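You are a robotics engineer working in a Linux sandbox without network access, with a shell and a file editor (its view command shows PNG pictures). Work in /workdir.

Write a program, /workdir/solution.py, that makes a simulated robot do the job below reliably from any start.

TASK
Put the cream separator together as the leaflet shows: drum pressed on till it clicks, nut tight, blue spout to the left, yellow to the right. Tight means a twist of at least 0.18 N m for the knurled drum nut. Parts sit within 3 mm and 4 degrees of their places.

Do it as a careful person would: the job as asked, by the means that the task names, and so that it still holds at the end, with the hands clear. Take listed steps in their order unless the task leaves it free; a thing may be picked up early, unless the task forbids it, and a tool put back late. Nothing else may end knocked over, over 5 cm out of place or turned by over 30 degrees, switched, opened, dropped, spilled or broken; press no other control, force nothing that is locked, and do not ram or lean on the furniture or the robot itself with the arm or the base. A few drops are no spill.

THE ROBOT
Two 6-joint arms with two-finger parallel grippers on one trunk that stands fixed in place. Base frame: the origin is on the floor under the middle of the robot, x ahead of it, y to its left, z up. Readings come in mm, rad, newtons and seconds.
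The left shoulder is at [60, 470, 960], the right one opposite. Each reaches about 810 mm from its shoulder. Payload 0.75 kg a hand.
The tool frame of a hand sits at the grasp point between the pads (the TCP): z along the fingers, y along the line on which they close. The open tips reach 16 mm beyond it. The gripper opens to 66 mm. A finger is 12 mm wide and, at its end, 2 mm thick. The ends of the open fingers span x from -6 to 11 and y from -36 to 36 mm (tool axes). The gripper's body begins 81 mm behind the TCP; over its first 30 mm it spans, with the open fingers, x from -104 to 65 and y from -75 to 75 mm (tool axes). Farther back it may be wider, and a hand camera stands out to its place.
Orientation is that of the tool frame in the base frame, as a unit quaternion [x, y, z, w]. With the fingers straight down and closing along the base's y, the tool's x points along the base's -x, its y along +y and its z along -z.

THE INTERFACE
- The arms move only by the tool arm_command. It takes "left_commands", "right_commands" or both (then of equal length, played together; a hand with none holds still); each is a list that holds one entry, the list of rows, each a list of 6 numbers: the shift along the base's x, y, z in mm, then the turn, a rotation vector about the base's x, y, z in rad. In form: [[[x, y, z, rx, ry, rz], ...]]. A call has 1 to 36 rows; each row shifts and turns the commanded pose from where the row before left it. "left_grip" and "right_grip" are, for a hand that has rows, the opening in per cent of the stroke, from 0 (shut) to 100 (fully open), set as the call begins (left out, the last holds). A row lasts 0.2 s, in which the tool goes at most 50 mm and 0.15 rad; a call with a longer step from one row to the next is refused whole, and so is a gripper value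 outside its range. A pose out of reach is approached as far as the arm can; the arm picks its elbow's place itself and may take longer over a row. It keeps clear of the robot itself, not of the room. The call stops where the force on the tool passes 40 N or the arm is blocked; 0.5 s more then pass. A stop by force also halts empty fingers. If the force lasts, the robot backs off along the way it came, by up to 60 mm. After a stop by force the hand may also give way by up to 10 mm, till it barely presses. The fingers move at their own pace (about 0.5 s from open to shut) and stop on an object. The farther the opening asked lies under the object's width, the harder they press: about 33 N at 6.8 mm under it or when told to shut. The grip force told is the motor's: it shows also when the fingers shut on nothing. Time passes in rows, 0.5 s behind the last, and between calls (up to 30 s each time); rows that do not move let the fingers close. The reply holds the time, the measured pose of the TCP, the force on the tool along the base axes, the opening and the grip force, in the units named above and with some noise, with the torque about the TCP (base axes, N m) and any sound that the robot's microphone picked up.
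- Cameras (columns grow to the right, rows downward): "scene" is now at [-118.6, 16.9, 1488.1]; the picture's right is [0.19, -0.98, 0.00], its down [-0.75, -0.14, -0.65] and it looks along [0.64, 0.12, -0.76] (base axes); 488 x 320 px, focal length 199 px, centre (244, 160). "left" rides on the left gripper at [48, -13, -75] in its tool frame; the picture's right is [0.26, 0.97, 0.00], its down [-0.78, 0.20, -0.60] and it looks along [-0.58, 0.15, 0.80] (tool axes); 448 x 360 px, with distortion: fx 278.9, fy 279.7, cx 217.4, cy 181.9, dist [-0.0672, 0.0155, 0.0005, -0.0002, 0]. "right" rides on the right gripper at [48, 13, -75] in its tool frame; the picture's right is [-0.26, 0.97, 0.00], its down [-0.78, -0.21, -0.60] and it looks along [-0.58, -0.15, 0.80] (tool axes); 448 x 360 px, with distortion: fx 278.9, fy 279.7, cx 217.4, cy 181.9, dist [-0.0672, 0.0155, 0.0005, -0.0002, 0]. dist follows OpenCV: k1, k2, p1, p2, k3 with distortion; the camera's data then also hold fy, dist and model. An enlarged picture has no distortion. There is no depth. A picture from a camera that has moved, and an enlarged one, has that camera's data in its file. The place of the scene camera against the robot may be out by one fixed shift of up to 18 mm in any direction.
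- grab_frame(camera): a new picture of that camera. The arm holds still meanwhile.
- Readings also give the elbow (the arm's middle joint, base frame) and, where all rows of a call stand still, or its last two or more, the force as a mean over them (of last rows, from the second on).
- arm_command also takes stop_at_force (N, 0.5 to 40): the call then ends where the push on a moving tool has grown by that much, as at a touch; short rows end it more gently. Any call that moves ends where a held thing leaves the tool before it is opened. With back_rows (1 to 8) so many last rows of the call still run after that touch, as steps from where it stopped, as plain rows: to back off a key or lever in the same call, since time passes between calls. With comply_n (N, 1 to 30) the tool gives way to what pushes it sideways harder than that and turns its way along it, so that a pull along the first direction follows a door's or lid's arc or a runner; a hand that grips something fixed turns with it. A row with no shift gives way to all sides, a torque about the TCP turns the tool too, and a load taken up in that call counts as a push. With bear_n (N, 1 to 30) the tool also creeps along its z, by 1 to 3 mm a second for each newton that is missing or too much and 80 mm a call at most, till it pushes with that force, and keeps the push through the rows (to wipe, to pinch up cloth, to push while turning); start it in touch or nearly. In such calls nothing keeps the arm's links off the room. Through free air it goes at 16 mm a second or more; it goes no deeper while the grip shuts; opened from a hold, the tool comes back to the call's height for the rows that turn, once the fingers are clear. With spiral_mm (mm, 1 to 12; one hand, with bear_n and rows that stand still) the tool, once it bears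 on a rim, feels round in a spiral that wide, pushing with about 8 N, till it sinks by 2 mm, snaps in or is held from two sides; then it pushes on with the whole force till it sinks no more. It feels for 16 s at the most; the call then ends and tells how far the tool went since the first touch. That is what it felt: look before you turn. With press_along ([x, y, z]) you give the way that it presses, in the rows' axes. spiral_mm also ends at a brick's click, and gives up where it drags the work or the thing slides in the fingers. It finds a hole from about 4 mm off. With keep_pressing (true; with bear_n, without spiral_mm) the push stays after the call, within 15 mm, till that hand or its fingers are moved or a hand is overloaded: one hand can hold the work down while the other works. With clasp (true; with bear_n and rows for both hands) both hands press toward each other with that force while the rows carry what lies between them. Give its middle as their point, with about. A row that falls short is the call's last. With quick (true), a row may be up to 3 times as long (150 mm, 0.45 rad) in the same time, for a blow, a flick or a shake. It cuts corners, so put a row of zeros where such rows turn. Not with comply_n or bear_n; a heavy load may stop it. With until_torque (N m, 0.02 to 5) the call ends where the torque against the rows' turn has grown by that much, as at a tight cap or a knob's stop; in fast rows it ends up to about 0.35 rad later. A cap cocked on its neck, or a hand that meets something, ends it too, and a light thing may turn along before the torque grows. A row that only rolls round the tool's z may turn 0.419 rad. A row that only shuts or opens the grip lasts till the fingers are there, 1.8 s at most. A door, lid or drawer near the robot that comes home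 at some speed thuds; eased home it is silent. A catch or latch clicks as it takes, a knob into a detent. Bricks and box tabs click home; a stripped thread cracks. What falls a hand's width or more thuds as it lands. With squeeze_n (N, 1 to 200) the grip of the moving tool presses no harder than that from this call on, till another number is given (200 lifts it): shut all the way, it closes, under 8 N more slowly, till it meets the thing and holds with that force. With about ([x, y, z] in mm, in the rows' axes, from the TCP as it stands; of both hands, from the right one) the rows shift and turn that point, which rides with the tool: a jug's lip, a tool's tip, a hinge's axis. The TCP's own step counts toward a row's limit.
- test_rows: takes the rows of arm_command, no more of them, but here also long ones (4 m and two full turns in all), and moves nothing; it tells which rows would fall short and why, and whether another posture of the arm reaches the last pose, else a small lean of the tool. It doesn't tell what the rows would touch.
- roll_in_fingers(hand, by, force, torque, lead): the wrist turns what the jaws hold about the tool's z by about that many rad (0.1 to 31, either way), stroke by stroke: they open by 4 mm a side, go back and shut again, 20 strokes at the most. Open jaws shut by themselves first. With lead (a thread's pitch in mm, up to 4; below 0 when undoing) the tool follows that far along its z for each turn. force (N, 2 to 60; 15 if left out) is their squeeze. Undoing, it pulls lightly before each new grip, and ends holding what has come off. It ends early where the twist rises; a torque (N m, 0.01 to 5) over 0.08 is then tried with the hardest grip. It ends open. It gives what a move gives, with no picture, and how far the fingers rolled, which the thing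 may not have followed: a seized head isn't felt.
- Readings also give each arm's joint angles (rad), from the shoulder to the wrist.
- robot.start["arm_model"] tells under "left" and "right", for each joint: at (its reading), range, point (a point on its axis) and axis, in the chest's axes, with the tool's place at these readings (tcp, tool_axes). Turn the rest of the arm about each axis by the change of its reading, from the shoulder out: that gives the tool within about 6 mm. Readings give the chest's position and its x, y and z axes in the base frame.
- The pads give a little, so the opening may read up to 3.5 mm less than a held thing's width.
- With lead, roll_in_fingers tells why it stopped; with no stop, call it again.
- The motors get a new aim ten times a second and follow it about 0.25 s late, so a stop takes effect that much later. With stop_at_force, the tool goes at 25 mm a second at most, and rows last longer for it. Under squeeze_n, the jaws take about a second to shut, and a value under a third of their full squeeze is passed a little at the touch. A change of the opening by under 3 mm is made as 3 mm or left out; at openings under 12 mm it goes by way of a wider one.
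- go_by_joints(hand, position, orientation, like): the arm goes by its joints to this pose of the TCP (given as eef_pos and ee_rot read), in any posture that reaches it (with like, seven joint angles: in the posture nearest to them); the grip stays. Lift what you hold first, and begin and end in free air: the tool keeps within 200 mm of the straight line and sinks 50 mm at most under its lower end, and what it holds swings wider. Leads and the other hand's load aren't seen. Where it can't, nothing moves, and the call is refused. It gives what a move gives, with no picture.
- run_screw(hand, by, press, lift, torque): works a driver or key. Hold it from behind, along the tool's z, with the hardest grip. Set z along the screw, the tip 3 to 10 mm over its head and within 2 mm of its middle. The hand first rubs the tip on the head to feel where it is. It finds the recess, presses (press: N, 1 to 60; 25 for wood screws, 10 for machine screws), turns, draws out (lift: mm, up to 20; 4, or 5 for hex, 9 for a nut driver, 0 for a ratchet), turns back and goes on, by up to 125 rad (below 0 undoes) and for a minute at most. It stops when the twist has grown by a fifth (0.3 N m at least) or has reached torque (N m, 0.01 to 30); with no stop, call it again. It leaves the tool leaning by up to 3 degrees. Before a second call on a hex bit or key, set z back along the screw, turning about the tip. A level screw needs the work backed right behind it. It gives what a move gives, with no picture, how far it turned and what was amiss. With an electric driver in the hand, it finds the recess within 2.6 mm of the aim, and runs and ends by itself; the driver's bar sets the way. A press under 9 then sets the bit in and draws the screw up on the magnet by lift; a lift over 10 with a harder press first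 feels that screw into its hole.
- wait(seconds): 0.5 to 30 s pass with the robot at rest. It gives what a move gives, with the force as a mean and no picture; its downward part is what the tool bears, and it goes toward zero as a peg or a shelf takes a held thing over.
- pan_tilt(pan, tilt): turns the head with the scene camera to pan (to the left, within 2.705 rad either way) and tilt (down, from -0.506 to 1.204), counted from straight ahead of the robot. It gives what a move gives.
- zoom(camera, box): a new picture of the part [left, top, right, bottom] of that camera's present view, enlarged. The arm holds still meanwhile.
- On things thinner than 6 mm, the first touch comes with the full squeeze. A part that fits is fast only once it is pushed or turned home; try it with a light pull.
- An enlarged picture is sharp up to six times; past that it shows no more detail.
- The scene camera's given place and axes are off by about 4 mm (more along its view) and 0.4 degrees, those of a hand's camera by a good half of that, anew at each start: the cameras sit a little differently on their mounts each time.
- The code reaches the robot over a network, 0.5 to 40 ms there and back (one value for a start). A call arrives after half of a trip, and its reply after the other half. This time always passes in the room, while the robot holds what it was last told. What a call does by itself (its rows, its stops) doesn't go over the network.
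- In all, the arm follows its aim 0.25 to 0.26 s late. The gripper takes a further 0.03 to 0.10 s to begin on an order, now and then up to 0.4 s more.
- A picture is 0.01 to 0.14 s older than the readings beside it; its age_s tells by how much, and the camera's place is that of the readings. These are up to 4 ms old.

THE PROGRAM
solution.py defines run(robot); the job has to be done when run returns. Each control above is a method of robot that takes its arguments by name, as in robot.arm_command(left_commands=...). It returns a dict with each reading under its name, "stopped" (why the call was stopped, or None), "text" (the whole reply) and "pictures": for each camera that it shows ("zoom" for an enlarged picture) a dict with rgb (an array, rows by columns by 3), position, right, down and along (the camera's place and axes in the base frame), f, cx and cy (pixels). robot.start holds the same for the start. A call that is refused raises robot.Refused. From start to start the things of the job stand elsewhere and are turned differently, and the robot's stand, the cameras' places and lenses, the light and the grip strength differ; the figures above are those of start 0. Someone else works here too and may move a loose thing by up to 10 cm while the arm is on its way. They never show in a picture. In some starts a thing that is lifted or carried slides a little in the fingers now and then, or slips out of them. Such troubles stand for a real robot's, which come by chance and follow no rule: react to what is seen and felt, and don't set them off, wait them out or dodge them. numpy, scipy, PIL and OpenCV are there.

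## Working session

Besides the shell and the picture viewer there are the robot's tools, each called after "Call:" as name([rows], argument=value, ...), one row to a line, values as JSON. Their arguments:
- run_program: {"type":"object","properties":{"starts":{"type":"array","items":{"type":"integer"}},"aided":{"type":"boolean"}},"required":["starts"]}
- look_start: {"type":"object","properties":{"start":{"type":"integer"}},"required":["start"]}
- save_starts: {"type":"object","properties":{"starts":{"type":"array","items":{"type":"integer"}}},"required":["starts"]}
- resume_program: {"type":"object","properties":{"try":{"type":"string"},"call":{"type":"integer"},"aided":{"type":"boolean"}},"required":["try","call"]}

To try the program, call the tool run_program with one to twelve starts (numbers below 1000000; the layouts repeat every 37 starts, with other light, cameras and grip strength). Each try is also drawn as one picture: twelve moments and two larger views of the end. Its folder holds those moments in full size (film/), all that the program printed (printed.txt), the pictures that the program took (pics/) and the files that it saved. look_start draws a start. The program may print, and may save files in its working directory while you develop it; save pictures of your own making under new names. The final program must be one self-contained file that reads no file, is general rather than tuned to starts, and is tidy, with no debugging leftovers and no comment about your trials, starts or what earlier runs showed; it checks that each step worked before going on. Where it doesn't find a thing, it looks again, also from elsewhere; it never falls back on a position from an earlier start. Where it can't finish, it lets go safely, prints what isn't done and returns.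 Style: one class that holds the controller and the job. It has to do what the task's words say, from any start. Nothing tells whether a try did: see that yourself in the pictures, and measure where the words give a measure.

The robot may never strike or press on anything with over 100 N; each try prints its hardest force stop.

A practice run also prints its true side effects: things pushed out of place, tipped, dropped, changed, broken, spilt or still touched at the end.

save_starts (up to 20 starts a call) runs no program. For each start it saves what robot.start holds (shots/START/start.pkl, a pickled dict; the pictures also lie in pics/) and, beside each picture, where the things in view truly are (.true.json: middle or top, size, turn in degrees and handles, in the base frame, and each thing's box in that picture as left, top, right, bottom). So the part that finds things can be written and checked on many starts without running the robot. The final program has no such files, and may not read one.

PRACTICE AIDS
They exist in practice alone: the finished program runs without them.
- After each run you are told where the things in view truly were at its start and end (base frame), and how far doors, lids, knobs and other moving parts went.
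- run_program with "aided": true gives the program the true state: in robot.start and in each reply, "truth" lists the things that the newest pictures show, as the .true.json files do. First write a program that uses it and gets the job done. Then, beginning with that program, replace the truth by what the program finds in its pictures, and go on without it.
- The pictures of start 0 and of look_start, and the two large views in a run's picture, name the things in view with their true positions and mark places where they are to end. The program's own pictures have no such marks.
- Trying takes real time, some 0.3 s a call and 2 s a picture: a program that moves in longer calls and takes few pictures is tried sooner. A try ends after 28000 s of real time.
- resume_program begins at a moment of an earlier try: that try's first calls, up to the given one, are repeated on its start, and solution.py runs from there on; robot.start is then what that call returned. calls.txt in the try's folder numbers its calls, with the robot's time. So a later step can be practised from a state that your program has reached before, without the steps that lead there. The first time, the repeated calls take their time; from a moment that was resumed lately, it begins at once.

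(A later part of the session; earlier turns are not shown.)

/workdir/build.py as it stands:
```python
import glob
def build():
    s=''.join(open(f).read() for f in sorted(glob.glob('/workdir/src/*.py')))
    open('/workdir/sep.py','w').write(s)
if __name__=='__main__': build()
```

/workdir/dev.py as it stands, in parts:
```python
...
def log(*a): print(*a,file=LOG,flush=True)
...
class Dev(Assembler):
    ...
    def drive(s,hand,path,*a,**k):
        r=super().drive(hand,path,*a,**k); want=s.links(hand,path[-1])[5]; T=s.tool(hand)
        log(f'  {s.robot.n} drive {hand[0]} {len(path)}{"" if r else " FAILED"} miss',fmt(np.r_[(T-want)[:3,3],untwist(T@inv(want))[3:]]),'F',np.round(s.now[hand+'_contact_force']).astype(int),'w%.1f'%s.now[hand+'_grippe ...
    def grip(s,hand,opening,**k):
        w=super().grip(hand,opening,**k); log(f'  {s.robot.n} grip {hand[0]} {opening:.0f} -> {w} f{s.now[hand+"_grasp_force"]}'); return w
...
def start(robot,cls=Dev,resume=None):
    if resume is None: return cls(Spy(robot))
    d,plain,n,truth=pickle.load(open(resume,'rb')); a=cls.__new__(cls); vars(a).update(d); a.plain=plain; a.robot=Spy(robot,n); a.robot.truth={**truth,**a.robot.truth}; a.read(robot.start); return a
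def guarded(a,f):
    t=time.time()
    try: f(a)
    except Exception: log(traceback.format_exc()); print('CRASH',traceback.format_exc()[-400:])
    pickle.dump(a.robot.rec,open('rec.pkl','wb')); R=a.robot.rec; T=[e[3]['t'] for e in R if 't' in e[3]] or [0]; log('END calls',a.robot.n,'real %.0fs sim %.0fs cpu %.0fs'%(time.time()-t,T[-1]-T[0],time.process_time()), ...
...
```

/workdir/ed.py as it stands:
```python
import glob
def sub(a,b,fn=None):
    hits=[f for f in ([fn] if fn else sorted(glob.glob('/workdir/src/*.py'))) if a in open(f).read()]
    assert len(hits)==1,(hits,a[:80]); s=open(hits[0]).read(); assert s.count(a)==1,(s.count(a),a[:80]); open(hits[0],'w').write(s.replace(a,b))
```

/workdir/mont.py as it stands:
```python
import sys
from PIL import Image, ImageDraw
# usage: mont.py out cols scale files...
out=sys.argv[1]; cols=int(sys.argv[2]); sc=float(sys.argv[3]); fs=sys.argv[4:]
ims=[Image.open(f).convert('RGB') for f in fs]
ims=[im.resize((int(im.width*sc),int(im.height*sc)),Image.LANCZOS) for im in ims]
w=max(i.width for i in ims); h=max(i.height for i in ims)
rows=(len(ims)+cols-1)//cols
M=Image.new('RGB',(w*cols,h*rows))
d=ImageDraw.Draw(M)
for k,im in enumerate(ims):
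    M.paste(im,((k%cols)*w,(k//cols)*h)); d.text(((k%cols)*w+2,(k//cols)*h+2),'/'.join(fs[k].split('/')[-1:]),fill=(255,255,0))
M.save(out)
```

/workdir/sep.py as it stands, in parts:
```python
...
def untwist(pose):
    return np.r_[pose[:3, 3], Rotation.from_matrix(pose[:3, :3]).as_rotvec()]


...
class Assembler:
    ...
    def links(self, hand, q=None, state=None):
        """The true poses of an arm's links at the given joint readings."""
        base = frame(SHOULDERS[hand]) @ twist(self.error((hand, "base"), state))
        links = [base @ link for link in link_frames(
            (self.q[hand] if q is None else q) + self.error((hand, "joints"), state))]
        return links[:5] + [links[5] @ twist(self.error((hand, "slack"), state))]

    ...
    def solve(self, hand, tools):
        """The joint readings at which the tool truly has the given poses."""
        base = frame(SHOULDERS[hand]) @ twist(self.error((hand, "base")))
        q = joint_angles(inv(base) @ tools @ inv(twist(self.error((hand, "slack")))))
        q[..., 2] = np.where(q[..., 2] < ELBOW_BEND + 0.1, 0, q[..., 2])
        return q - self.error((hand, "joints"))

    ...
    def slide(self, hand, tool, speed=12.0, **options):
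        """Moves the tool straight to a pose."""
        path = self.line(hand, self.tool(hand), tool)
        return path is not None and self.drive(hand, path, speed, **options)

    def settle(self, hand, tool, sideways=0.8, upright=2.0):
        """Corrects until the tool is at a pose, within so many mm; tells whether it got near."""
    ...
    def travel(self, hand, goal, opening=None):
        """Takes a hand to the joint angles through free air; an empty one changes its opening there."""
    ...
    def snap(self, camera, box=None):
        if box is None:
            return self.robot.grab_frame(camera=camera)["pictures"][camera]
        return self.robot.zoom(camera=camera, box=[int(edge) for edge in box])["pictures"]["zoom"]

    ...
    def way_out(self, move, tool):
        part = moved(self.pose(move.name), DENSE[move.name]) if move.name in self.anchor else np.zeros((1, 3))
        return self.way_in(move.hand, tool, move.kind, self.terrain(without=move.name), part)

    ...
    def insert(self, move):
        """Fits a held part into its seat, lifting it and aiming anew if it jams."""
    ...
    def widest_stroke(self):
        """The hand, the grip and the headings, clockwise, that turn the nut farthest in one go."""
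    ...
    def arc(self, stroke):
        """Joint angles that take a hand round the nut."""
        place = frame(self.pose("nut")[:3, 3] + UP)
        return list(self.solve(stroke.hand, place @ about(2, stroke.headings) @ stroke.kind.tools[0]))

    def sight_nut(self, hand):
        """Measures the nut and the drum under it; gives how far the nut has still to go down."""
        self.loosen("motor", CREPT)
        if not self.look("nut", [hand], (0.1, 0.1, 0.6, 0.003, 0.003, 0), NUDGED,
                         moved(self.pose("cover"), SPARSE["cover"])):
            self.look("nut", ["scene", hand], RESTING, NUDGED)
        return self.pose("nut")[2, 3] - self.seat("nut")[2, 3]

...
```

Call:
run_program(starts=[2,3,22,1], aided=true)

```text
start 2: the program ran to its end; ended at 1001 s after 897 calls; force stops 0; side effects: none; picture: runs/027_start2/film.png
truly, at the start (base frame, mm): dividing cone middle [304.0, -49.0, 775.0], turned 101.0 degrees; drum cover middle [340.0, -185.0, 780.0], turned -123.0 degrees; skim milk spout middle [555.0, -265.0, 774.0], turned 0.0 degrees; cream spout middle [358.0, -332.0, 774.0], turned -67.0 degrees; float chamber middle [355.0, 171.0, 779.0], turned 45.0 degrees; milk float middle [365.0, 304.0, 769.0], turned -177.0 degrees; separator bowl middle [601.0, 286.0, 800.0], turned -44.0 degrees; milk stopper middle [628.0, -70.0, 810.0], turned -53.0 degrees; separator drum middle [350.0, 25.0, 792.0], turned -90.0 degrees; knurled drum nut middle [425.0, -150.0, 764.0], turned 119.0 degrees; separator motor middle [515.0, -25.0, 820.0], turned -90.0 degrees; dairy board middle [465.0, -25.0, 764.0], turned -90.0 degrees
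truly, at the end (base frame, mm): dividing cone middle [517.0, -26.0, 897.0], turned 39.0 degrees; drum cover middle [517.0, -26.0, 898.0], turned -97.0 degrees; skim milk spout middle [517.0, 15.0, 886.0], turned 179.0 degrees; cream spout middle [515.0, -59.0, 912.0], turned -1.0 degrees; float chamber middle [515.0, -25.0, 943.0], turned 15.0 degrees; milk float middle [515.0, -27.0, 949.0], turned -90.0 degrees; separator bowl middle [601.0, 286.0, 800.0], turned -44.0 degrees; milk stopper middle [449.0, -206.0, 810.0], turned -40.0 degrees; separator drum middle [516.0, -26.0, 899.0], turned -116.0 degrees; scrap tray middle [435.0, 645.0, 764.0], turned -90.0 degrees; brass thumb nut middle [340.0, 780.0, 758.0], turned -90.0 degrees
Not done: the float could not be seated. Still loose: float, bowl, stopper.

start 3: the program ran to its end; ended at 1119 s after 944 calls; force stops 0; side effects: none; picture: runs/027_start3/film.png
truly, at the start (base frame, mm): dividing cone middle [350.0, -112.0, 775.0], turned -90.0 degrees; drum cover middle [309.0, -218.0, 780.0], turned -107.0 degrees; skim milk spout middle [555.0, -315.0, 774.0], turned 0.0 degrees; cream spout middle [390.0, -362.0, 774.0], turned 180.0 degrees; float chamber middle [366.0, 129.0, 779.0], turned -21.0 degrees; milk float middle [395.0, 285.0, 769.0], turned 126.0 degrees; separator bowl middle [568.0, 226.0, 800.0], turned -13.0 degrees; milk stopper middle [637.0, 70.0, 802.0], turned 109.0 degrees; separator drum middle [329.0, -27.0, 792.0], turned -90.0 degrees; knurled drum nut middle [459.0, -223.0, 764.0], turned 125.0 degrees; separator motor middle [515.0, -75.0, 820.0], turned -90.0 degrees; dairy board middle [465.0, -75.0, 764.0], turned -90.0 degrees
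truly, at the end (base frame, mm): dividing cone middle [509.0, -70.0, 897.0], turned -52.0 degrees; drum cover middle [509.0, -71.0, 898.0], turned 174.0 degrees; skim milk spout middle [509.0, -30.0, 886.0], turned -179.0 degrees; cream spout middle [509.0, -103.0, 912.0], turned 2.0 degrees; float chamber middle [508.0, -69.0, 943.0], turned -51.0 degrees; milk float middle [507.0, -70.0, 949.0], turned -169.0 degrees; separator bowl middle [568.0, 226.0, 800.0], turned -13.0 degrees; milk stopper middle [637.0, 70.0, 802.0], turned 109.0 degrees; knurled drum nut middle [510.0, -71.0, 926.0], turned 155.0 degrees; scrap tray middle [435.0, 595.0, 764.0], turned -90.0 degrees; brass thumb nut middle [340.0, 730.0, 758.0], turned -90.0 degrees
Not done: the float could not be seated. Still loose: float, bowl, stopper.

start 22: the program ran to its end; ended at 1026 s after 888 calls; force stops 0; side effects: none; picture: runs/027_start22/film.png
truly, at the start (base frame, mm): dividing cone middle [482.0, 167.0, 775.0], turned -45.0 degrees; drum cover middle [318.0, -92.0, 780.0], turned 82.0 degrees; skim milk spout middle [555.0, -215.0, 774.0], turned 0.0 degrees; cream spout middle [342.0, -285.0, 774.0], turned 16.0 degrees; float chamber middle [339.0, 188.0, 779.0], turned -3.0 degrees; milk float middle [337.0, 404.0, 769.0], turned 27.0 degrees; separator bowl middle [610.0, 342.0, 800.0], turned -12.0 degrees; milk stopper middle [652.0, 24.0, 802.0], turned 83.0 degrees; separator drum middle [309.0, 55.0, 792.0], turned 104.0 degrees; knurled drum nut middle [410.0, -135.0, 764.0], turned 74.0 degrees; separator motor middle [515.0, 25.0, 820.0], turned -90.0 degrees; dairy board middle [465.0, 25.0, 764.0], turned -90.0 degrees
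truly, at the end (base frame, mm): skim milk spout middle [517.0, 65.0, 886.0], turned 179.0 degrees; cream spout middle [518.0, -8.0, 912.0], turned 1.0 degrees; float chamber middle [517.0, 24.0, 943.0], turned -71.0 degrees; milk float middle [515.0, 26.0, 949.0], turned 116.0 degrees; separator bowl middle [610.0, 342.0, 800.0], turned -12.0 degrees; scrap tray middle [435.0, 695.0, 764.0], turned -90.0 degrees
Not done: the float could not be seated. Still loose: float, bowl, stopper.

start 1: the program ran to its end; ended at 986 s after 835 calls; force stops 0; side effects: none; picture: runs/027_start1/film.png
truly, at the start (base frame, mm): dividing cone middle [350.0, -162.0, 775.0], turned -90.0 degrees; drum cover middle [371.0, -281.0, 780.0], turned -5.0 degrees; skim milk spout middle [555.0, -365.0, 774.0], turned 0.0 degrees; cream spout middle [351.0, -446.0, 774.0], turned -38.0 degrees; float chamber middle [370.0, 47.0, 779.0], turned -90.0 degrees; milk float middle [348.0, 199.0, 769.0], turned -57.0 degrees; separator bowl middle [627.0, 154.0, 800.0], turned 161.0 degrees; milk stopper middle [502.0, -28.0, 774.0], turned 36.0 degrees; separator drum middle [350.0, -75.0, 792.0], turned -90.0 degrees; knurled drum nut middle [440.0, -250.0, 764.0], turned -90.0 degrees; separator motor middle [515.0, -125.0, 820.0], turned -90.0 degrees; dairy board middle [465.0, -125.0, 764.0], turned -90.0 degrees
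truly, at the end (base frame, mm): skim milk spout middle [515.0, -85.0, 886.0], turned -180.0 degrees; cream spout middle [515.0, -160.0, 912.0], turned 0.0 degrees; float chamber middle [515.0, -128.0, 943.0], turned -122.0 degrees; milk float middle [514.0, -129.0, 949.0], turned -89.0 degrees; separator bowl middle [627.0, 154.0, 800.0], turned 161.0 degrees; milk stopper middle [398.0, 175.0, 810.0], turned 39.0 degrees; scrap tray middle [435.0, 545.0, 764.0], turned -90.0 degrees; brass thumb nut middle [340.0, 680.0, 758.0], turned -90.0 degrees; roller guard middle [340.0, 768.0, 754.0], turned -90.0 degrees
Not done: the float could not be seated. Still loose: float, bowl, stopper.
```

```bash
cd /workdir; cat > ev.sh <<'E'
#!/bin/bash
# events of a run folder
grep -v -E "^  [0-9]+ (drive . [0-9]+ miss|grip)|^ [0-9]+b* match|CHECKPOINT|^STROKE|^TRUE|find .*err" /workdir/runs/$1/log.txt | cut -c1-${2:-150}
E
chmod +x ev.sh; for s in 2 3; do echo == $s; ./ev.sh 027_start$s | head -60; done
```

```text
== 2
 10 find leaflet 5.3 3s (208.5 -265.4 -7.4 tilt 30.2 -3.0 yaw -4.8) 
 10 find nut 0.0 1s  
 30 ASTRAY ['nut'] []
 36 ASTRAY ['nut'] []
 36 find nut 0.0 1s  
PLAN stopper None
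PLAN stopper right w44 tilt 37->38 final False cost 16.1 1.1s
TRANSFER stopper True 
PLAN drum right w14 tilt 30->30 final True cost 0.6 0.0s
   !92 arm_command None heard: snap
 92 PRESS True
TRANSFER drum True [0.18 0.39 0.13 0.  ]
PLAN cone right w22 tilt 30->30 final True cost 1.1 0.1s
TRANSFER cone True [0.59 0.47 0.42 0.  ]
PLAN cover left w35 tilt 45->45 final True cost 1.3 0.0s
TRANSFER cover True [0.49 0.31 0.31 0.  ]
PLAN nut right w29 tilt 30->30 final True cost 1.2 0.1s
TRANSFER nut True [0.17 0.12 0.61 0.  ]
   !346 arm_command stopped in row 3 (right hand): the torque grew by the amount asked; the commanded pose is now the measured one stopped in row 3 (r
  346 drive r 24 FAILED miss [4.6 -5.8 0.3|0.1 0.2 115.1] F [-7 -4 -2] w27.2 {'push': 2, 'learn': False, 'until_torque': 0.22}
   !360 arm_command stopped in row 4 (right hand): the torque grew by the amount asked; the commanded pose is now the measured one stopped in row 4 (r
  360 drive r 24 FAILED miss [4.1 -4.2 -1.3|0.1 -0.2 108.9] F [-4 -1 -3] w27.2 {'push': 2, 'learn': False, 'until_torque': 0.22}
   !368 arm_command stopped in row 5 (right hand): the torque grew by the amount asked; the commanded pose is now the measured one stopped in row 5 (r
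  368 drive r 6 FAILED miss [0.9 2.0 -1.0|-0.2 -0.1 17.2] F [-3  1  0] w27.2 {'push': 2, 'learn': False, 'until_torque': 0.22}
HEADING -2.2
PLAN stopper right w12 tilt 60->60 final True cost 2.5 0.2s
PLAN blue spout right w3 tilt 0->0 final False cost 8.8 0.4s
TRANSFER blue spout True 
PLAN blue spout right w3 tilt 23->23 final True cost 0.4 0.0s
TRANSFER blue spout True [0.4  0.22 0.13 0.03]
PLAN yellow spout right w50 tilt 30->30 final True cost 1.6 0.1s
TRANSFER yellow spout True [0.24 0.09 0.29 0.08]
PLAN chamber right w3 tilt 38->38 final True cost 0.9 0.1s
TRANSFER chamber True [0.27 0.5  0.16 0.  ]
PLAN float left w43 tilt 38->38 final True cost 1.9 0.1s
TRANSFER float True [0.68 4.22 0.21 0.  ]
PLAN float right w43 tilt 30->30 final True cost 0.6 0.0s
TRANSFER float True [2.06 3.96 0.19 0.  ]
PLAN float right w43 tilt 30->30 final True cost 0.6 0.1s
TRANSFER float True [1.28 3.92 0.21 0.  ]
PLAN float right w43 tilt 30->30 final True cost 0.6 0.0s
TRANSFER float True [0.92 3.91 0.22 0.  ]
PLAN float right w43 tilt 30->30 final True cost 0.6 0.0s
TRANSFER float True [0.93 3.92 0.22 0.  ]
PLAN float right w43 tilt 30->30 final True cost 0.6 0.1s
TRANSFER float True [1.74 3.93 0.19 0.  ]
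PLAN float right w43 tilt 30->30 final True cost 0.6 0.0s
TRANSFER float True [0.87 3.99 0.21 0.  ]
PLAN float right w43 tilt 30->30 final True cost 0.6 0.1s
TRANSFER float True [1.37 3.97 0.19 0.  ]
PLAN float right w43 tilt 30->30 final True cost 0.6 0.1s
TRANSFER float True [1.8  3.98 0.22 0.  ]
END calls 897 real 1482s sim 997s cpu 84s {'arm_command': (433, 1220), 'pan_tilt': (1, 1), 'zoom': (392, 124), 'grab_frame': (52, 21), 'wait': (19, 16
== 3
 10 find leaflet 5.5 3s (229.8 -246.4 -7.1 tilt 28.8 -8.7 yaw -17.5) 
PLAN stopper left w12 tilt 60->60 final False cost 12.8 2.2s
PLAN drum right w14 tilt 23->23 final True cost 0.3 0.0s
   !68 arm_command None heard: snap
 68 PRESS True
TRANSFER drum True [0.01 0.16 0.41 0.  ]
PLAN cone right w22 tilt 22->23 final True cost 0.5 0.1s
 99 ALIGN False
 99 BRING False
 101 PUT_BACK None
TRANSFER cone False 
PLAN cone right w22 tilt 22->23 final True cost 1.2 0.1s
TRANSFER cone True [0.36 0.26 0.5  0.  ]
PLAN cover right w35 tilt 23->23 final True cost 0.9 0.1s
TRANSFER cover True [0.2  0.24 0.31 0.  ]
PLAN nut right w29 tilt 23->23 final True cost 0.6 0.1s
TRANSFER nut True [1.24 0.32 0.47 0.  ]
   !358 arm_command stopped in row 12 (right hand): the torque grew by the amount asked; the commanded pose is now the measured one stopped in row 12 
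  358 drive r 29 FAILED miss [3.8 5.0 -1.3|0.3 -0.4 89.7] F [0 2 0] w25.4 {'push': 2, 'learn': False, 'until_torque': 0.22}
   !373 arm_command stopped in row 3 (right hand): the torque grew by the amount asked; the commanded pose is now the measured one stopped in row 3 (r
  373 drive r 29 FAILED miss [5.6 -6.9 0.8|-0.0 0.3 141.9] F [-8 -3 -3] w27.5 {'push': 2, 'learn': False, 'until_torque': 0.22}
   !389 arm_command stopped in row 14 (right hand): the torque grew by the amount asked; the commanded pose is now the measured one stopped in row 14 
  389 drive r 29 FAILED miss [-0.7 -4.2 -3.8|0.1 -0.6 81.6] F [0 2 0] w27.4 {'push': 2, 'learn': False, 'until_torque': 0.22}
   !408 arm_command stopped in row 26 (right hand): the held thing left the tool; the commanded pose is now the measured one stopped in row 26 (right 
  408 drive r 29 FAILED miss [-17.8 12.7 -8.9|0.2 1.8 3.1] F [-5 -8 -1] w0.0 {'push': 2, 'learn': False, 'until_torque': 0.22}
HEADING 1.9
PLAN stopper left w12 tilt 52->52 final False cost 12.6 1.0s
PLAN blue spout right w3 tilt 7->8 final True cost 1.2 0.1s
 431 APPROACH False
TRANSFER blue spout False 
 437 ASTRAY ['blue spout'] []
 444 ASTRAY ['blue spout'] []
PLAN blue spout right w3 tilt 8->8 final False cost 8.7 0.5s
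TRANSFER blue spout True 
PLAN blue spout right w3 tilt 30->30 final True cost 1.1 0.1s
TRANSFER blue spout True [0.2  0.57 0.22 0.2 ]
PLAN yellow spout right w3 tilt 7->8 final True cost 1.3 0.1s
TRANSFER yellow spout True [0.32 0.44 0.27 0.  ]
PLAN chamber right w3 tilt 30->30 final True cost 0.5 0.1s
TRANSFER chamber True [0.82 1.04 0.27 0.  ]
PLAN float left w43 tilt 52->52 final True cost 2.6 0.1s
TRANSFER float True [2.47 3.72 0.25 0.  ]
PLAN float right w43 tilt 22->23 final True cost 0.2 0.0s
TRANSFER float True [2.19 3.6  0.22 0.  ]
PLAN float right w43 tilt 22->23 final True cost 0.3 0.0s
TRANSFER float True [1.18 3.55 0.22 0.  ]
PLAN float right w43 tilt 22->23 final True cost 0.3 0.1s
TRANSFER float True [1.86 3.61 0.18 0.  ]
PLAN float right w43 tilt 22->23 final True cost 0.2 0.0s
TRANSFER float True [0.69 3.52 0.3  0.  ]
PLAN float right w43 tilt 22->23 final True cost 0.2 0.0s
TRANSFER float True [2.66 3.49 0.27 0.  ]
PLAN float right w43 tilt 22->23 final True cost 0.3 0.1s
TRANSFER float True [1.46 3.47 0.32 0.  ]
PLAN float right w43 tilt 22->23 final True cost 0.2 0.0s
TRANSFER float True [1.38 3.31 0.34 0.  ]
PLAN float right w43 tilt 22->23 final True cost 0.3 0.0s
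TRANSFER float True [1.63 3.41 0.31 0.  ]
END calls 944 real 1651s sim 1115s cpu 87s {'grab_frame': (38, 16), 'wait': (20, 17), 'arm_command': (474, 1371), 'zoom': (411, 142), 'pan_tilt': (1, 
```

```bash
cd /workdir; for s in 22 1; do echo == $s; ./ev.sh 027_start$s 130 | grep -v -E "float|^PLAN .* final True|^   !"; done; for s in 2 3; do echo == $s; grep STROKE runs/027_start$s/log.txt | cut -c8-160 | awk 'NR%3==1||/200,/'; done; sed -n '/PLAN cone/,/PUT_BACK/p' runs/027_start3/log.txt | head -24 | cut -c1-190
```

```text
== 22
 10 find leaflet 7.1 4s (174.8 -308.8 -7.4 tilt 30.3 -1.0 yaw -1.2) 
PLAN stopper None
PLAN stopper None
 69 PRESS True
TRANSFER drum True [0.08 0.17 0.13 0.  ]
TRANSFER cone True [0.43 0.34 0.32 0.  ]
TRANSFER cover True [0.68 0.53 0.12 0.  ]
TRANSFER nut True [0.32 0.02 0.36 0.  ]
  325 drive l 25 FAILED miss [0.1 -0.1 -2.1|-0.5 -0.3 3.7] F [ 7 -3  4] w27.1 {'push': 2, 'learn': False, 'until_torque': 0.22}
  341 drive l 25 FAILED miss [-5.1 -4.6 0.0|0.0 -0.1 119.7] F [-3  5 -2] w27.4 {'push': 2, 'learn': False, 'until_torque': 0.22}
  355 drive l 25 FAILED miss [-6.0 -5.0 -1.6|0.0 -0.2 119.9] F [-3  7 -4] w27.4 {'push': 2, 'learn': False, 'until_torque': 0.22}
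  361 drive l 6 FAILED miss [1.6 -0.7 -1.5|-0.1 -0.1 20.7] F [-2  6  1] w27.4 {'push': 2, 'learn': False, 'until_torque': 0.22}
HEADING -0.3
PLAN stopper None
PLAN stopper None
PLAN blue spout right w3 tilt 0->0 final False cost 8.7 0.6s
TRANSFER blue spout True 
TRANSFER blue spout True [0.6  0.39 0.31 0.54]
TRANSFER yellow spout True [0.79 0.14 0.28 0.46]
TRANSFER chamber True [0.9  0.27 0.26 0.  ]
END calls 888 real 1601s sim 1023s cpu 82s {'zoom': (356, 124), 'pan_tilt': (1, 1), 'grab_frame': (55, 26), 'arm_command': (458, 1
== 1
 10 find leaflet 7.0 3s (212.3 -298.5 -7.4 tilt 29.4 -6.9 yaw -13.0) 
PLAN stopper None
PLAN stopper left w9 tilt 31->75 final False cost 15.8 1.8s
TRANSFER stopper True 
 95 PRESS True
TRANSFER drum True [0.26 0.29 0.15 0.  ]
TRANSFER cone True [0.32 0.24 0.48 0.  ]
TRANSFER cover True [0.52 0.34 0.06 0.  ]
TRANSFER nut True [0.13 0.23 0.21 0.  ]
  334 drive r 34 FAILED miss [0.8 -1.1 -1.3|0.2 0.0 6.7] F [5 6 5] w27.3 {'push': 2, 'learn': False, 'until_torque': 0.22}
  345 drive r 6 FAILED miss [0.3 -0.7 -1.8|-0.0 0.7 16.1] F [-7 -4  0] w27.6 {'push': 2, 'learn': False, 'until_torque': 0.22}
HEADING 0.0
TRANSFER blue spout True [0.7  0.09 0.06 0.31]
TRANSFER yellow spout True [0.56 0.   0.36 0.56]
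TRANSFER chamber True [0.24 0.54 0.26 0.  ]
 635 LOWER False
END calls 835 real 1370s sim 982s cpu 76s {'grab_frame': (37, 17), 'wait': (18, 16), 'pan_tilt': (1, 1), 'arm_command': (423, 1125
== 2
(25, 8, 0.35) False (0.0 0.2 172.2 tilt 0.4 0.0) nut [515.0, -25.0, 936.0] y59.0 motor [515.0, -25.0, 820.0] y-90.0
(25, 8, 0.35) False (0.1 0.2 170.3 tilt 0.2 0.0) nut [515.0, -25.0, 934.0] y59.0 motor [515.0, -25.0, 820.0] y-90.0
(25, 8, 0.35) False (0.1 0.2 168.6 tilt 0.2 -0.1) nut [515.0, -25.0, 933.0] y59.0 motor [515.0, -25.0, 820.0] y-90.0
(25, 8, 0.35) False (0.0 0.2 166.8 tilt 0.2 -0.1) nut [515.0, -25.0, 931.0] y59.0 motor [515.0, -25.0, 820.0] y-90.0
(25, 8, 0.35) False (-0.0 0.3 165.1 tilt 0.2 -0.1) nut [515.0, -25.0, 929.0] y58.0 motor [515.0, -25.0, 820.0] y-90.0
(25, 8, 0.35) False (-0.1 0.3 163.3 tilt 0.2 -0.1) nut [515.0, -25.0, 927.0] y59.0 motor [515.0, -25.0, 820.0] y-90.0
(25, 200, 0.22) False (-0.1 0.3 162.7 tilt 0.1 -0.1) nut [515.0, -25.0, 927.0] y-62.0 motor [515.0, -25.0, 820.0] y-90.0
(25, 200, 0.22) False (-0.3 0.3 162.1 tilt 0.0 -0.0) nut [515.0, -24.0, 926.0] y178.0 motor [515.0, -24.0, 820.0] y-91.0
(25, 200, 0.22) True (-0.3 0.3 162.2 tilt -0.0 -0.1) nut [515.0, -24.0, 926.0] y174.0 motor [515.0, -24.0, 820.0] y-91.0
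(6, 200, 0.22) False (-0.3 0.2 162.4 tilt -0.0 -0.1) nut [516.0, -26.0, 926.0] y171.0 motor [516.0, -26.0, 820.0] y-93.0
(25, 200, 0.22) True (-0.4 0.2 162.6 tilt 0.1 -0.1) nut [516.0, -26.0, 926.0] y171.0 motor [516.0, -26.0, 820.0] y-93.0
(6, 200, 0.22) True (-0.4 0.2 162.5 tilt 0.1 -0.1) nut [516.0, -26.0, 926.0] y171.0 motor [516.0, -26.0, 820.0] y-93.0
== 3
(30, 8, 0.35) False (1.3 -0.3 171.8 tilt 0.5 0.0) nut [514.0, -75.0, 936.0] y16.0 motor [514.0, -75.0, 820.0] y-90.0
(30, 8, 0.35) False (1.1 -0.2 169.6 tilt 0.4 0.0) nut [514.0, -75.0, 934.0] y-76.0 motor [514.0, -75.0, 820.0] y-90.0
(30, 8, 0.35) False (1.2 0.1 167.4 tilt 0.4 -0.1) nut [514.0, -75.0, 932.0] y-164.0 motor [514.0, -75.0, 820.0] y-90.0
(30, 8, 0.35) False (1.0 0.2 165.5 tilt 0.5 0.0) nut [514.0, -75.0, 929.0] y105.0 motor [514.0, -75.0, 820.0] y-90.0
(30, 8, 0.35) False (1.1 -0.0 163.7 tilt 0.5 -0.1) nut [514.0, -76.0, 928.0] y93.0 motor [514.0, -76.0, 820.0] y-91.0
(30, 200, 0.22) False (1.1 -0.0 163.1 tilt 0.5 -0.1) nut [514.0, -75.0, 927.0] y-47.0 motor [514.0, -75.0, 820.0] y-91.0
(30, 200, 0.22) False (1.2 -0.0 162.3 tilt 0.5 -0.1) nut [514.0, -74.0, 926.0] y165.0 motor [514.0, -74.0, 820.0] y-92.0
(30, 200, 0.22) True (1.3 -0.1 162.3 tilt 0.4 -0.1) nut [511.0, -72.0, 926.0] y161.0 motor [511.0, -72.0, 820.0] y-89.0
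(6, 200, 0.22) False (1.3 -0.1 162.0 tilt 0.4 -0.0) nut [511.0, -72.0, 926.0] y161.0 motor [511.0, -72.0, 820.0] y-89.0
(30, 200, 0.22) True (1.3 -0.2 162.0 tilt 0.2 -0.1) nut [511.0, -72.0, 926.0] y161.0 motor [511.0, -72.0, 820.0] y-89.0
(6, 200, 0.22) False (1.3 -0.2 162.1 tilt 0.3 0.1) nut [511.0, -72.0, 926.0] y160.0 motor [511.0, -72.0, 820.0] y-89.0
(30, 200, 0.22) True (1.3 -0.2 162.6 tilt 0.2 -0.1) nut [509.0, -71.0, 926.0] y156.0 motor [509.0, -71.0, 820.0] y-88.0
(6, 200, 0.22) False (1.3 -0.2 162.3 tilt 0.2 -0.0) nut [509.0, -71.0, 926.0] y156.0 motor [509.0, -71.0, 820.0] y-88.0
(30, 200, 0.22) False (1.3 -0.3 162.1 tilt 0.3 0.0) nut [510.0, -71.0, 926.0] y155.0 motor [510.0, -71.0, 820.0] y-88.0
PLAN cone right w22 tilt 22->23 final True cost 0.5 0.1s
CHECKPOINT con80 call 81
  82 drive l 3 miss [0.5 -0.3 -0.6|-0.1 0.2 -0.2] F [2 0 2] w66.1 
  83 grip r 40 -> 40.1 f0.0
  84 drive r 6 miss [0.2 -0.3 0.6|0.1 -0.2 -0.1] F [1 1 2] w40.1 
 0085 match cone q0.93 R:con93/188 (-165.5 -37.2 0.1 tilt 0.1 -0.1) err[-0.4 -0.2  0.1] tt0
  86 drive r 4 miss [-1.6 0.9 -0.3|-0.1 -0.0 0.1] F [-3 -4  2] w40.1 
 0087 match cone q0.89 R:con89/204 (-165.5 -37.1 0.1 tilt 0.2 -0.1) err[-0.5 -0.1  0.1] tt0
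  88 drive r 3 miss [-1.1 -0.6 -0.2|0.0 0.1 -0.1] F [-3 -4  2] w40.1 
 0089 match cone q0.89 R:con89/228 (-165.4 -37.0 0.1 tilt 0.3 -0.1) err[-0.3 -0.   0.1] tt0
  90 drive r 1 miss [-0.2 -0.2 -0.7|-0.0 0.2 0.0] F [-3 -4  2] w40.1 
  91 grip r 0 -> 19.8 f7.5
  92 drive r 2 miss [-0.4 -0.2 -0.3|-0.0 0.3 -0.3] F [ 0  0 -3] w19.8 
 0093 match cone q0.70 R:con70/138 (-163.0 -35.9 10.9 tilt -1.3 -1.0) err[ 1.7 -0.2 -3.1] tt0
  94 drive r 20 miss [-1.4 0.4 8.0|0.5 -0.4 0.1] F [6 6 2] w19.6 
  95 drive l 3 miss [1.7 0.7 1.8|0.2 -0.2 0.1] F [-8  4 -2] w66.1 
  96 drive r 1 miss [-0.2 0.5 0.2|0.1 -0.0 0.2] F [-8 -6 -3] w19.6 
 0099 match cone q0.40 S:con39/45 L:con49/102 R:con32/118 (-1.2 -0.3 186.7 tilt 0.8 0.5) err[ 2.  -0.2 -0.3] tt2
 0099b match cone q0.28 S:con25/43 L:con28/101 R:sto42,con30/141 (-0.0 0.3 186.3 tilt 0.1 -0.2) err[ 3.   0.2 -0.7] tt2
 99 ALIGN False
 99 BRING False
  100 drive r 16 miss [-0.4 0.3 -1.0|-0.0 0.2 0.0] F [1 2 2] w19.6 
  101 drive r 2 miss [0.3 -0.4 0.5|-0.1 0.0 -0.2] F [-2 -2  8] w19.6 {'push': 3, 'learn': False}
 101 PUT_BACK None
```

```bash
cd /workdir; python mont.py v/a.png 3 0.55 runs/027_start3/ov/0093_right.jpg runs/027_start3/ov/0099_right.jpg runs/027_start3/ov/0099_left.jpg runs/027_start2/ov/0036_astray.jpg runs/027_start3/ov/0431_right.jpg runs/027_start22/ov/$(ls runs/027_start22/ov | grep scene | head -1); sed -n '/PLAN cone/,/TRANSFER cone True/p' runs/027_start3/log.txt | tail -24 | grep -E "match|grip"| cut -c1-150; grep -h -A3 "grip . 0 -> [12][09]\.[0-9] f[0-9]\." runs/027_start{1,2,22}/log.txt | grep -E "grip|match cone" | cut -c1-150
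```

```text
 0117 match cone q0.91 R:con91/274 (-163.8 -37.0 0.4 tilt 0.2 -0.1) err[ 0.2 -0.1  0.4] tt0
 0119 match cone q0.91 R:con91/262 (-163.8 -36.8 0.5 tilt 0.3 -0.1) err[0.3 0.1 0.5] tt0
  121 grip r 0 -> 19.6 f8.8
 0123 match cone q0.65 R:con65/151 (-163.7 -36.4 12.4 tilt 0.7 -0.8) err[0.5 0.4 0.4] tt0
 0128 match cone q0.22 S:con45/44 L:con13/101 R:con21/125 (-2.0 -0.8 186.8 tilt 1.1 0.9) err[ 0.3 -0.5  2.8] tt2
 0128b match cone q0.41 S:con48/46 L:con52/100 R:sto43,con31/133 (-1.2 -0.2 184.7 tilt 0.7 1.3) err[1.  0.2 0.7] tt2
 0134 match cone q0.49 S:con58/44 L:con45/113 R:mot49,con49/144 (-0.7 0.2 152.5 tilt -0.1 -0.4) err[0.3 0.1 0.5] tt2
 0134b match cone q0.54 S:con58/44 L:con46/113 R:mot49,con58/145 (-0.4 0.3 152.3 tilt -0.8 -1.4) err[ 0.3 -0.1  0.3] tt2
 0138 match cone q0.55 S:con63/40 L:con54/101 R:con53/140 (0.1 0.1 122.9 tilt -0.3 -0.3) err[ 0.1 -0.  -0.1] tt3
  140 grip r 40 -> 40.5 f0.0
 0144 match cone q0.76 S:con59/71 L:con68/140 R:mot48,con87/223 (0.5 -0.2 122.3 tilt -0.3 -0.4) err[ 0.4 -0.3  0.3] tt0
  126 grip r 0 -> 19.9 f8.4
 0128 match cone q0.72 R:con72/116 (-165.7 -34.4 14.7 tilt 0.1 -1.5) err[ 0.3  0.2 -0.3] tt0
  115 grip r 0 -> 20.0 f8.8
 0117 match cone q0.65 R:con65/156 (-214.6 -24.9 12.7 tilt 1.0 0.6) err[-1.3  0.3 -0.3] tt0
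  95 grip l 0 -> 20.5 f9.4
 0097 match cone q0.94 L:con94/169 (-31.6 142.8 12.8 tilt 0.3 -0.1) err[ 0.5 -0.2 -0.2] tt0
```

View /workdir/v/a.png

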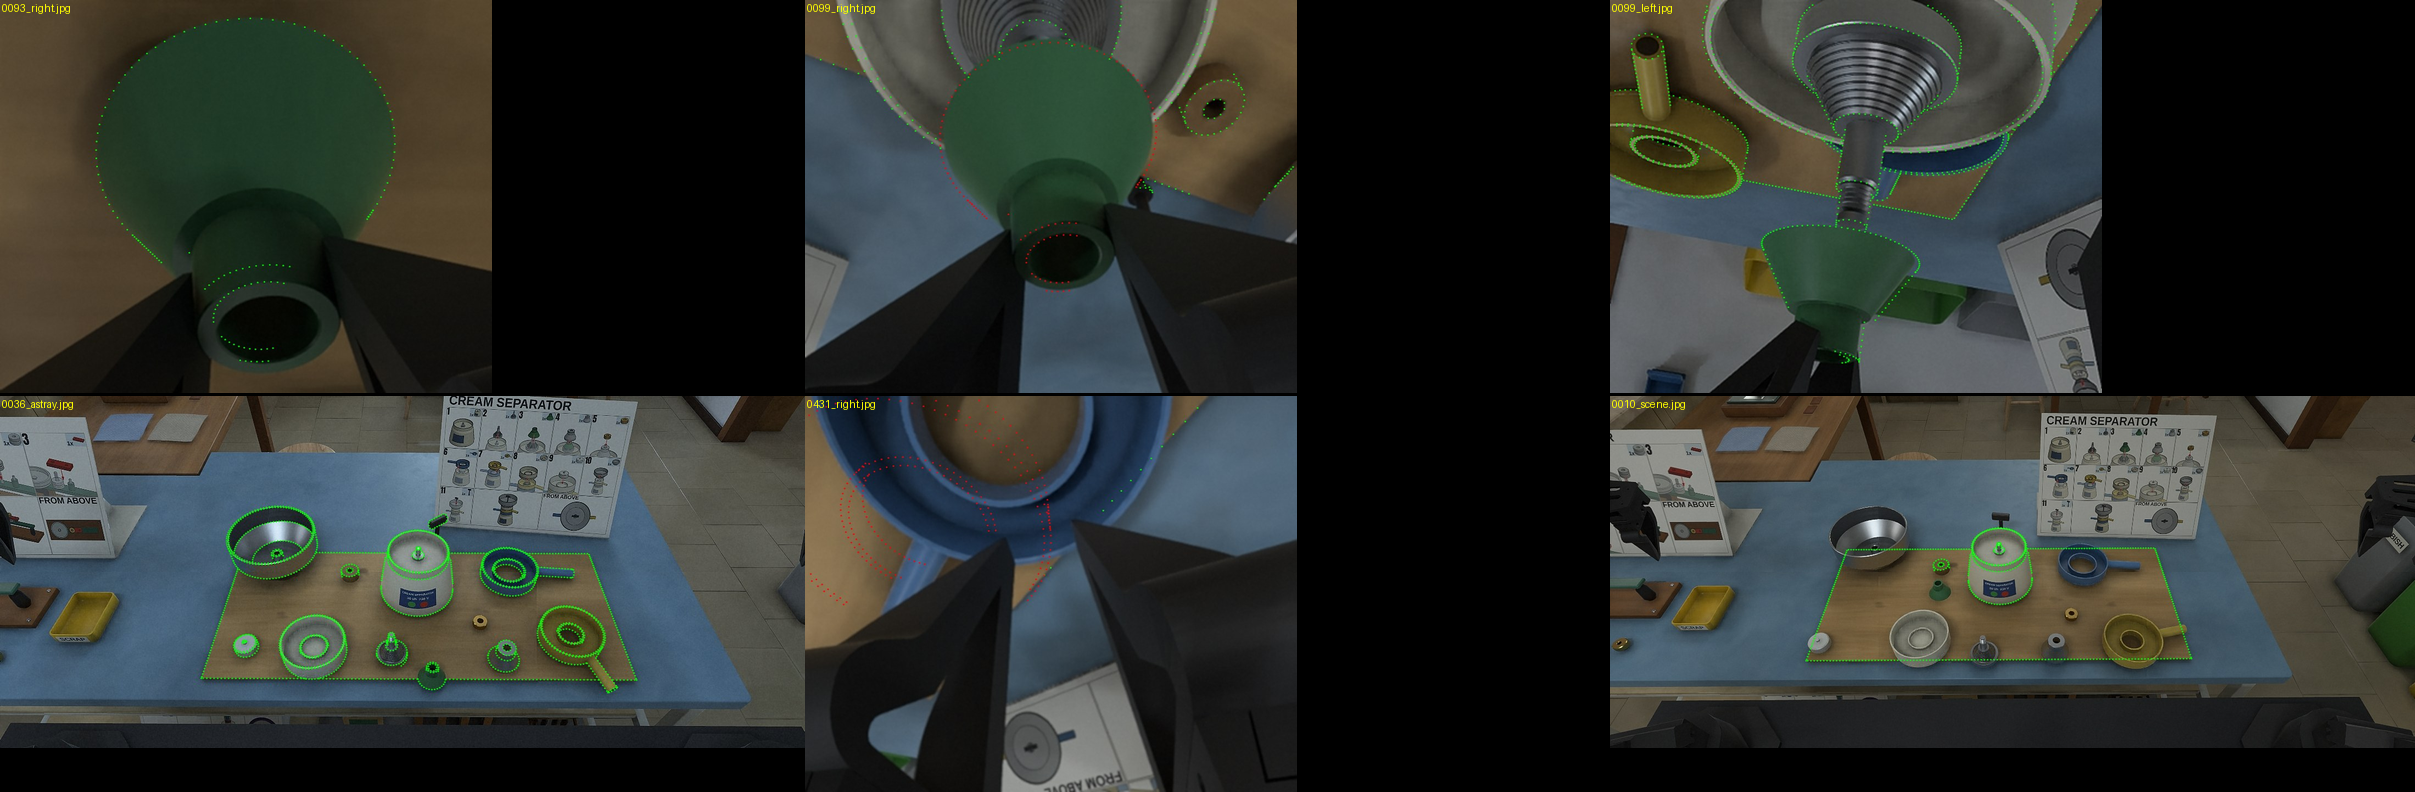

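```bash
cd /workdir; grep -h "find stopper" runs/027_*/log.txt | cut -c1-150; grep STROKE runs/027_start22/log.txt | tail -7 | cut -c8-150;  grep STROKE runs/027_start1/log.txt | tail -5 | cut -c8-150; grep -E "CHECKPOINT tighten" runs/027_*/log.txt; sed -n '/^ 06[23][0-9]/p;/LOWER/p' runs/027_start1/log.txt | cut -c1-170; grep -h "TRUE float" runs/027_*/log.txt | cut -c1-70 | sort | uniq -c | sort -k5 | awk '{print $4,$5,$6,$7,$8,$9,$10,$11,$12,$13,$14,$15}' | head -12
```

```text
 10 find stopper 3.3 15s (31.8 128.0 3.7 tilt -52.5 -35.9 yaw 44.9) err[ 3.4  0.4 -3.8] tt80
 10 find stopper 2.6 15s (113.2 -45.3 -0.0 tilt 0.0 -0.0 yaw 126.8) err[ 0.2 -0.3  0.1] tt0
 10 find stopper 1.6 15s (137.1 -1.3 -8.0 tilt -0.0 0.0 yaw 83.4) err[ 0.1 -0.3  0.1] tt0
 10 find stopper 2.7 17s (120.9 145.0 -8.1 tilt 0.0 -0.0 yaw 109.5) err[-1.1  0.   0. ] tt0
(26, 8, 0.35) False (0.7 -1.0 163.5 tilt 0.2 -0.0) nut [515.0, 26.0, 927.0] y-151.0 motor [515.0, 26.0, 820.0] y-90.0
(26, 200, 0.22) True (0.7 -0.9 162.9 tilt 0.1 0.0) nut [515.0, 26.0, 926.0] y92.0 motor [515.0, 26.0, 820.0] y-90.0
(6, 200, 0.22) False (0.7 -0.8 162.9 tilt 0.0 0.0) nut [515.0, 26.0, 926.0] y90.0 motor [515.0, 26.0, 820.0] y-90.0
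(26, 200, 0.22) True (0.7 -0.7 162.8 tilt 0.1 0.1) nut [515.0, 26.0, 926.0] y90.0 motor [515.0, 26.0, 820.0] y-90.0
(6, 200, 0.22) False (0.7 -0.7 162.9 tilt -0.1 0.1) nut [515.0, 26.0, 926.0] y89.0 motor [515.0, 26.0, 820.0] y-90.0
(26, 200, 0.22) True (0.6 -0.6 162.8 tilt 0.0 0.1) nut [515.0, 26.0, 926.0] y89.0 motor [515.0, 26.0, 820.0] y-90.0
(6, 200, 0.22) True (0.6 -0.5 162.8 tilt 0.1 0.1) nut [515.0, 26.0, 926.0] y89.0 motor [515.0, 26.0, 820.0] y-90.0
(35, 8, 0.35) False (-0.1 0.2 164.9 tilt 0.2 0.1) nut [515.0, -126.0, 928.0] y28.0 motor [515.0, -126.0, 820.0] y-90.0
(35, 8, 0.35) False (-0.1 0.1 164.4 tilt 0.2 0.1) nut [515.0, -126.0, 928.0] y-122.0 motor [515.0, -126.0, 820.0] y-90.0
(35, 200, 0.22) False (-0.2 0.1 163.3 tilt 0.2 0.1) nut [515.0, -126.0, 927.0] y66.0 motor [515.0, -126.0, 820.0] y-90.0
(35, 200, 0.22) True (-0.4 -0.1 162.7 tilt 0.1 -0.0) nut [515.0, -125.0, 926.0] y-84.0 motor [515.0, -125.0, 820.0] y-90.0
(6, 200, 0.22) True (-0.6 -0.1 162.4 tilt -0.0 -0.1) nut [515.0, -125.0, 926.0] y-84.0 motor [515.0, -125.0, 820.0] y-90.0
runs/027_start1/log.txt:CHECKPOINT tighten call 229
runs/027_start2/log.txt:CHECKPOINT tighten call 224
runs/027_start22/log.txt:CHECKPOINT tighten call 199
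runs/027_start3/log.txt:CHECKPOINT tighten call 236
 0622 match float q0.91 R:flo91/243 (0.6 -1.4 195.9 tilt -0.2 0.2) err[0.5 0.6 0.4] tt0
 0631 match float q0.79 S:flo72/42 L:flo79/116 R:flo81/240 (0.4 0.6 193.4 tilt 0.0 -0.0) err[ 0.4  0.6 -0.1] tt0
 0635 match float q0.82 S:flo75/42 L:flo81/93 R:flo84/234 (1.2 1.0 189.5 tilt -0.2 -0.1) err[ 0.2 -0.   0. ] tt1
 635 LOWER False
[-166. 153. -0.5] yaw -67.0 tilt 0 foot [ 0. 23.] moto
[ 0. 1. 179.5] yaw -90.0 tilt 0 foot [180. 203.] motor
[ 0. 2. 179.5] yaw -168.0 tilt 0 foot [180. 203.] moto
[ 0. -0. 179.5] yaw 107.0 tilt 0 foot [180. 203.] motor
[ 0. -0. 179.5] yaw 116.0 tilt 0 foot [180. 203.] motor
[ 0. -1. 179.5] yaw 106.0 tilt 0 foot [180. 203.] motor
[ 1. 1. 179.5] yaw 107.0 tilt 0 foot [180. 203.] motor
[ 1. -2. 179.5] yaw -89.0 tilt 0 foot [180. 203.] motor
[ 2. 0. 179.5] yaw -87.0 tilt 0 foot [180. 203.] motor
[ -0. 0. 179.5] yaw -88.0 tilt 0 foot [180. 203.] motor
[ -0. -2. 179.5] yaw -88.0 tilt 0 foot [180. 203.] motor
[ -1. 1. 179.5] yaw -169.0 tilt 0 foot [180. 203.] moto
```

```bash
cd /workdir; python - <<'E'
from ed import sub
sub('"float": 176.0','"float": 180.0')
sub('DROPS = {"float": 8.5} ','DROPS = {"float": 4.0} ')
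sub('SQUEEZES = {"cone": 10} ','SQUEEZES = {"cone": 4}  ')
sub("(23.5, 12, 0), (0, 12, 0)","(23.5, 16, 0), (0, 16, 0)")
E
python build.py; grep "CHECKPOINT blu" runs/027_start22/log.txt | head -1; cat > solution.py <<'E'
import sys; sys.path.insert(0,'/workdir')
from dev import *
import glob
def job(a):
    st=a.widest_stroke(); h=st.hand; mid=len(st.headings)//2
    out=a.way_out(st,a.links(h,a.arc(st)[mid])[5]); a.travel(h,a.solve(h,out),st.kind.opening); a.sight_nut(h); a.slide(h,a.links(h,a.arc(st)[mid])[5])
    def ang():
        a.sight_nut(h); a.snap('scene',[200,130,281,183]); T=a.robot.truth; return f"rel {(T['nut']['yaw']-T['motor']['yaw'])%360:.0f} motor {T['motor']['centre'][:2]} {T['motor']['yaw']}"
    def go(i,j,sq,**k):
        Q=a.arc(st); now=int(np.argmin(norm(np.array(Q)-a.q[h],axis=1))); d=1 if i>now else -1
        if now!=i: a.drive(h,[Q[n] for n in range(now+d,i+d,d)])
        a.settle(h,a.links(h,Q[i])[5],.8,1.5)
        if sq: a.grip(h,0,squeeze_n=sq)
        m0=a.now[h+'_moment']; d=1 if j>i else -1; r0=a.reading[h]
        a.drive(h,[Q[n] for n in range(i+d,j+d,d)],learn=False,**k); m1=a.now[h+'_moment']; f=a.now[h+'_contact_force']; w=a.now[h+'_gripper_width']; g=a.now[h+'_grasp_force']; stop=bool(a.now['stopped']); tu=np.degrees(untwist(a.reading[h]@inv(r0))[5])
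        m2=a.robot.wait(seconds=.5)[h+'_moment']
        if sq: a.grip(h,st.kind.opening)
        log(f'EXP {i}->{j} sq{sq} g{g} w{w} {k} stop {stop} turned {tu:.0f} Mz {m0[2]} {m1[2]} {m2[2]} F {f}',ang() if sq else '')
    log('EXP',ang())
    go(mid+4,mid-4,200); go(mid+4,mid-4,200)
    go(mid-10,mid+10,4)
    for sq in (4,8,8,14,14,20,20,27,27,200,200): go(mid-2,mid+2,sq)
    for k in range(3):
        go(mid-1,mid+1,0); go(mid-1,mid+1,200)
    for tq in (.12,.16,.2,.24,.28): go(mid-2,mid+2,200,until_torque=tq)
    for tq in (.04,.08,.12): go(mid-2,mid+2,0,until_torque=tq)
def run(robot): guarded(start(robot,resume=sorted(glob.glob('/workdir/runs/027_start22/ck_blu*.pkl'))[0]),job)
E
```

```text
CHECKPOINT blu380 call 381
```

Call:
resume_program(try="027_start22", call=381, aided=true)

```text
start 22: the program ran to its end; ended at 828 s after 243 calls; force stops 0; side effects: none; picture: runs/028_start22/film.png
truly, at the start (base frame, mm): dividing cone middle [482.0, 167.0, 775.0], turned -45.0 degrees; drum cover middle [318.0, -92.0, 780.0], turned 82.0 degrees; skim milk spout middle [555.0, -215.0, 774.0], turned 0.0 degrees; cream spout middle [342.0, -285.0, 774.0], turned 16.0 degrees; float chamber middle [339.0, 188.0, 779.0], turned -3.0 degrees; milk float middle [337.0, 404.0, 769.0], turned 27.0 degrees; separator bowl middle [610.0, 342.0, 800.0], turned -12.0 degrees; milk stopper middle [652.0, 24.0, 802.0], turned 83.0 degrees; separator drum middle [309.0, 55.0, 792.0], turned 104.0 degrees; knurled drum nut middle [410.0, -135.0, 764.0], turned 74.0 degrees; separator motor middle [515.0, 25.0, 820.0], turned -90.0 degrees; dairy board middle [465.0, 25.0, 764.0], turned -90.0 degrees
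truly, at the end (base frame, mm): drum cover middle [515.0, 26.0, 898.0], turned 97.0 degrees; skim milk spout middle [555.0, -216.0, 774.0], turned 0.0 degrees; cream spout middle [342.0, -285.0, 774.0], turned 16.0 degrees; float chamber middle [339.0, 188.0, 779.0], turned -3.0 degrees; milk float middle [337.0, 404.0, 769.0], turned 27.0 degrees; separator bowl middle [610.0, 342.0, 800.0], turned -12.0 degrees; milk stopper middle [652.0, 24.0, 802.0], turned 83.0 degrees; separator drum middle [515.0, 26.0, 899.0], turned 83.0 degrees; knurled drum nut middle [515.0, 26.0, 926.0], turned 89.0 degrees; separator motor middle [515.0, 26.0, 820.0], turned -90.0 degrees; dairy board middle [465.0, 25.0, 764.0], turned -90.0 degrees; cream separator leaflet middle [771.0, -285.0, 883.0], turned -92.0 degrees
```

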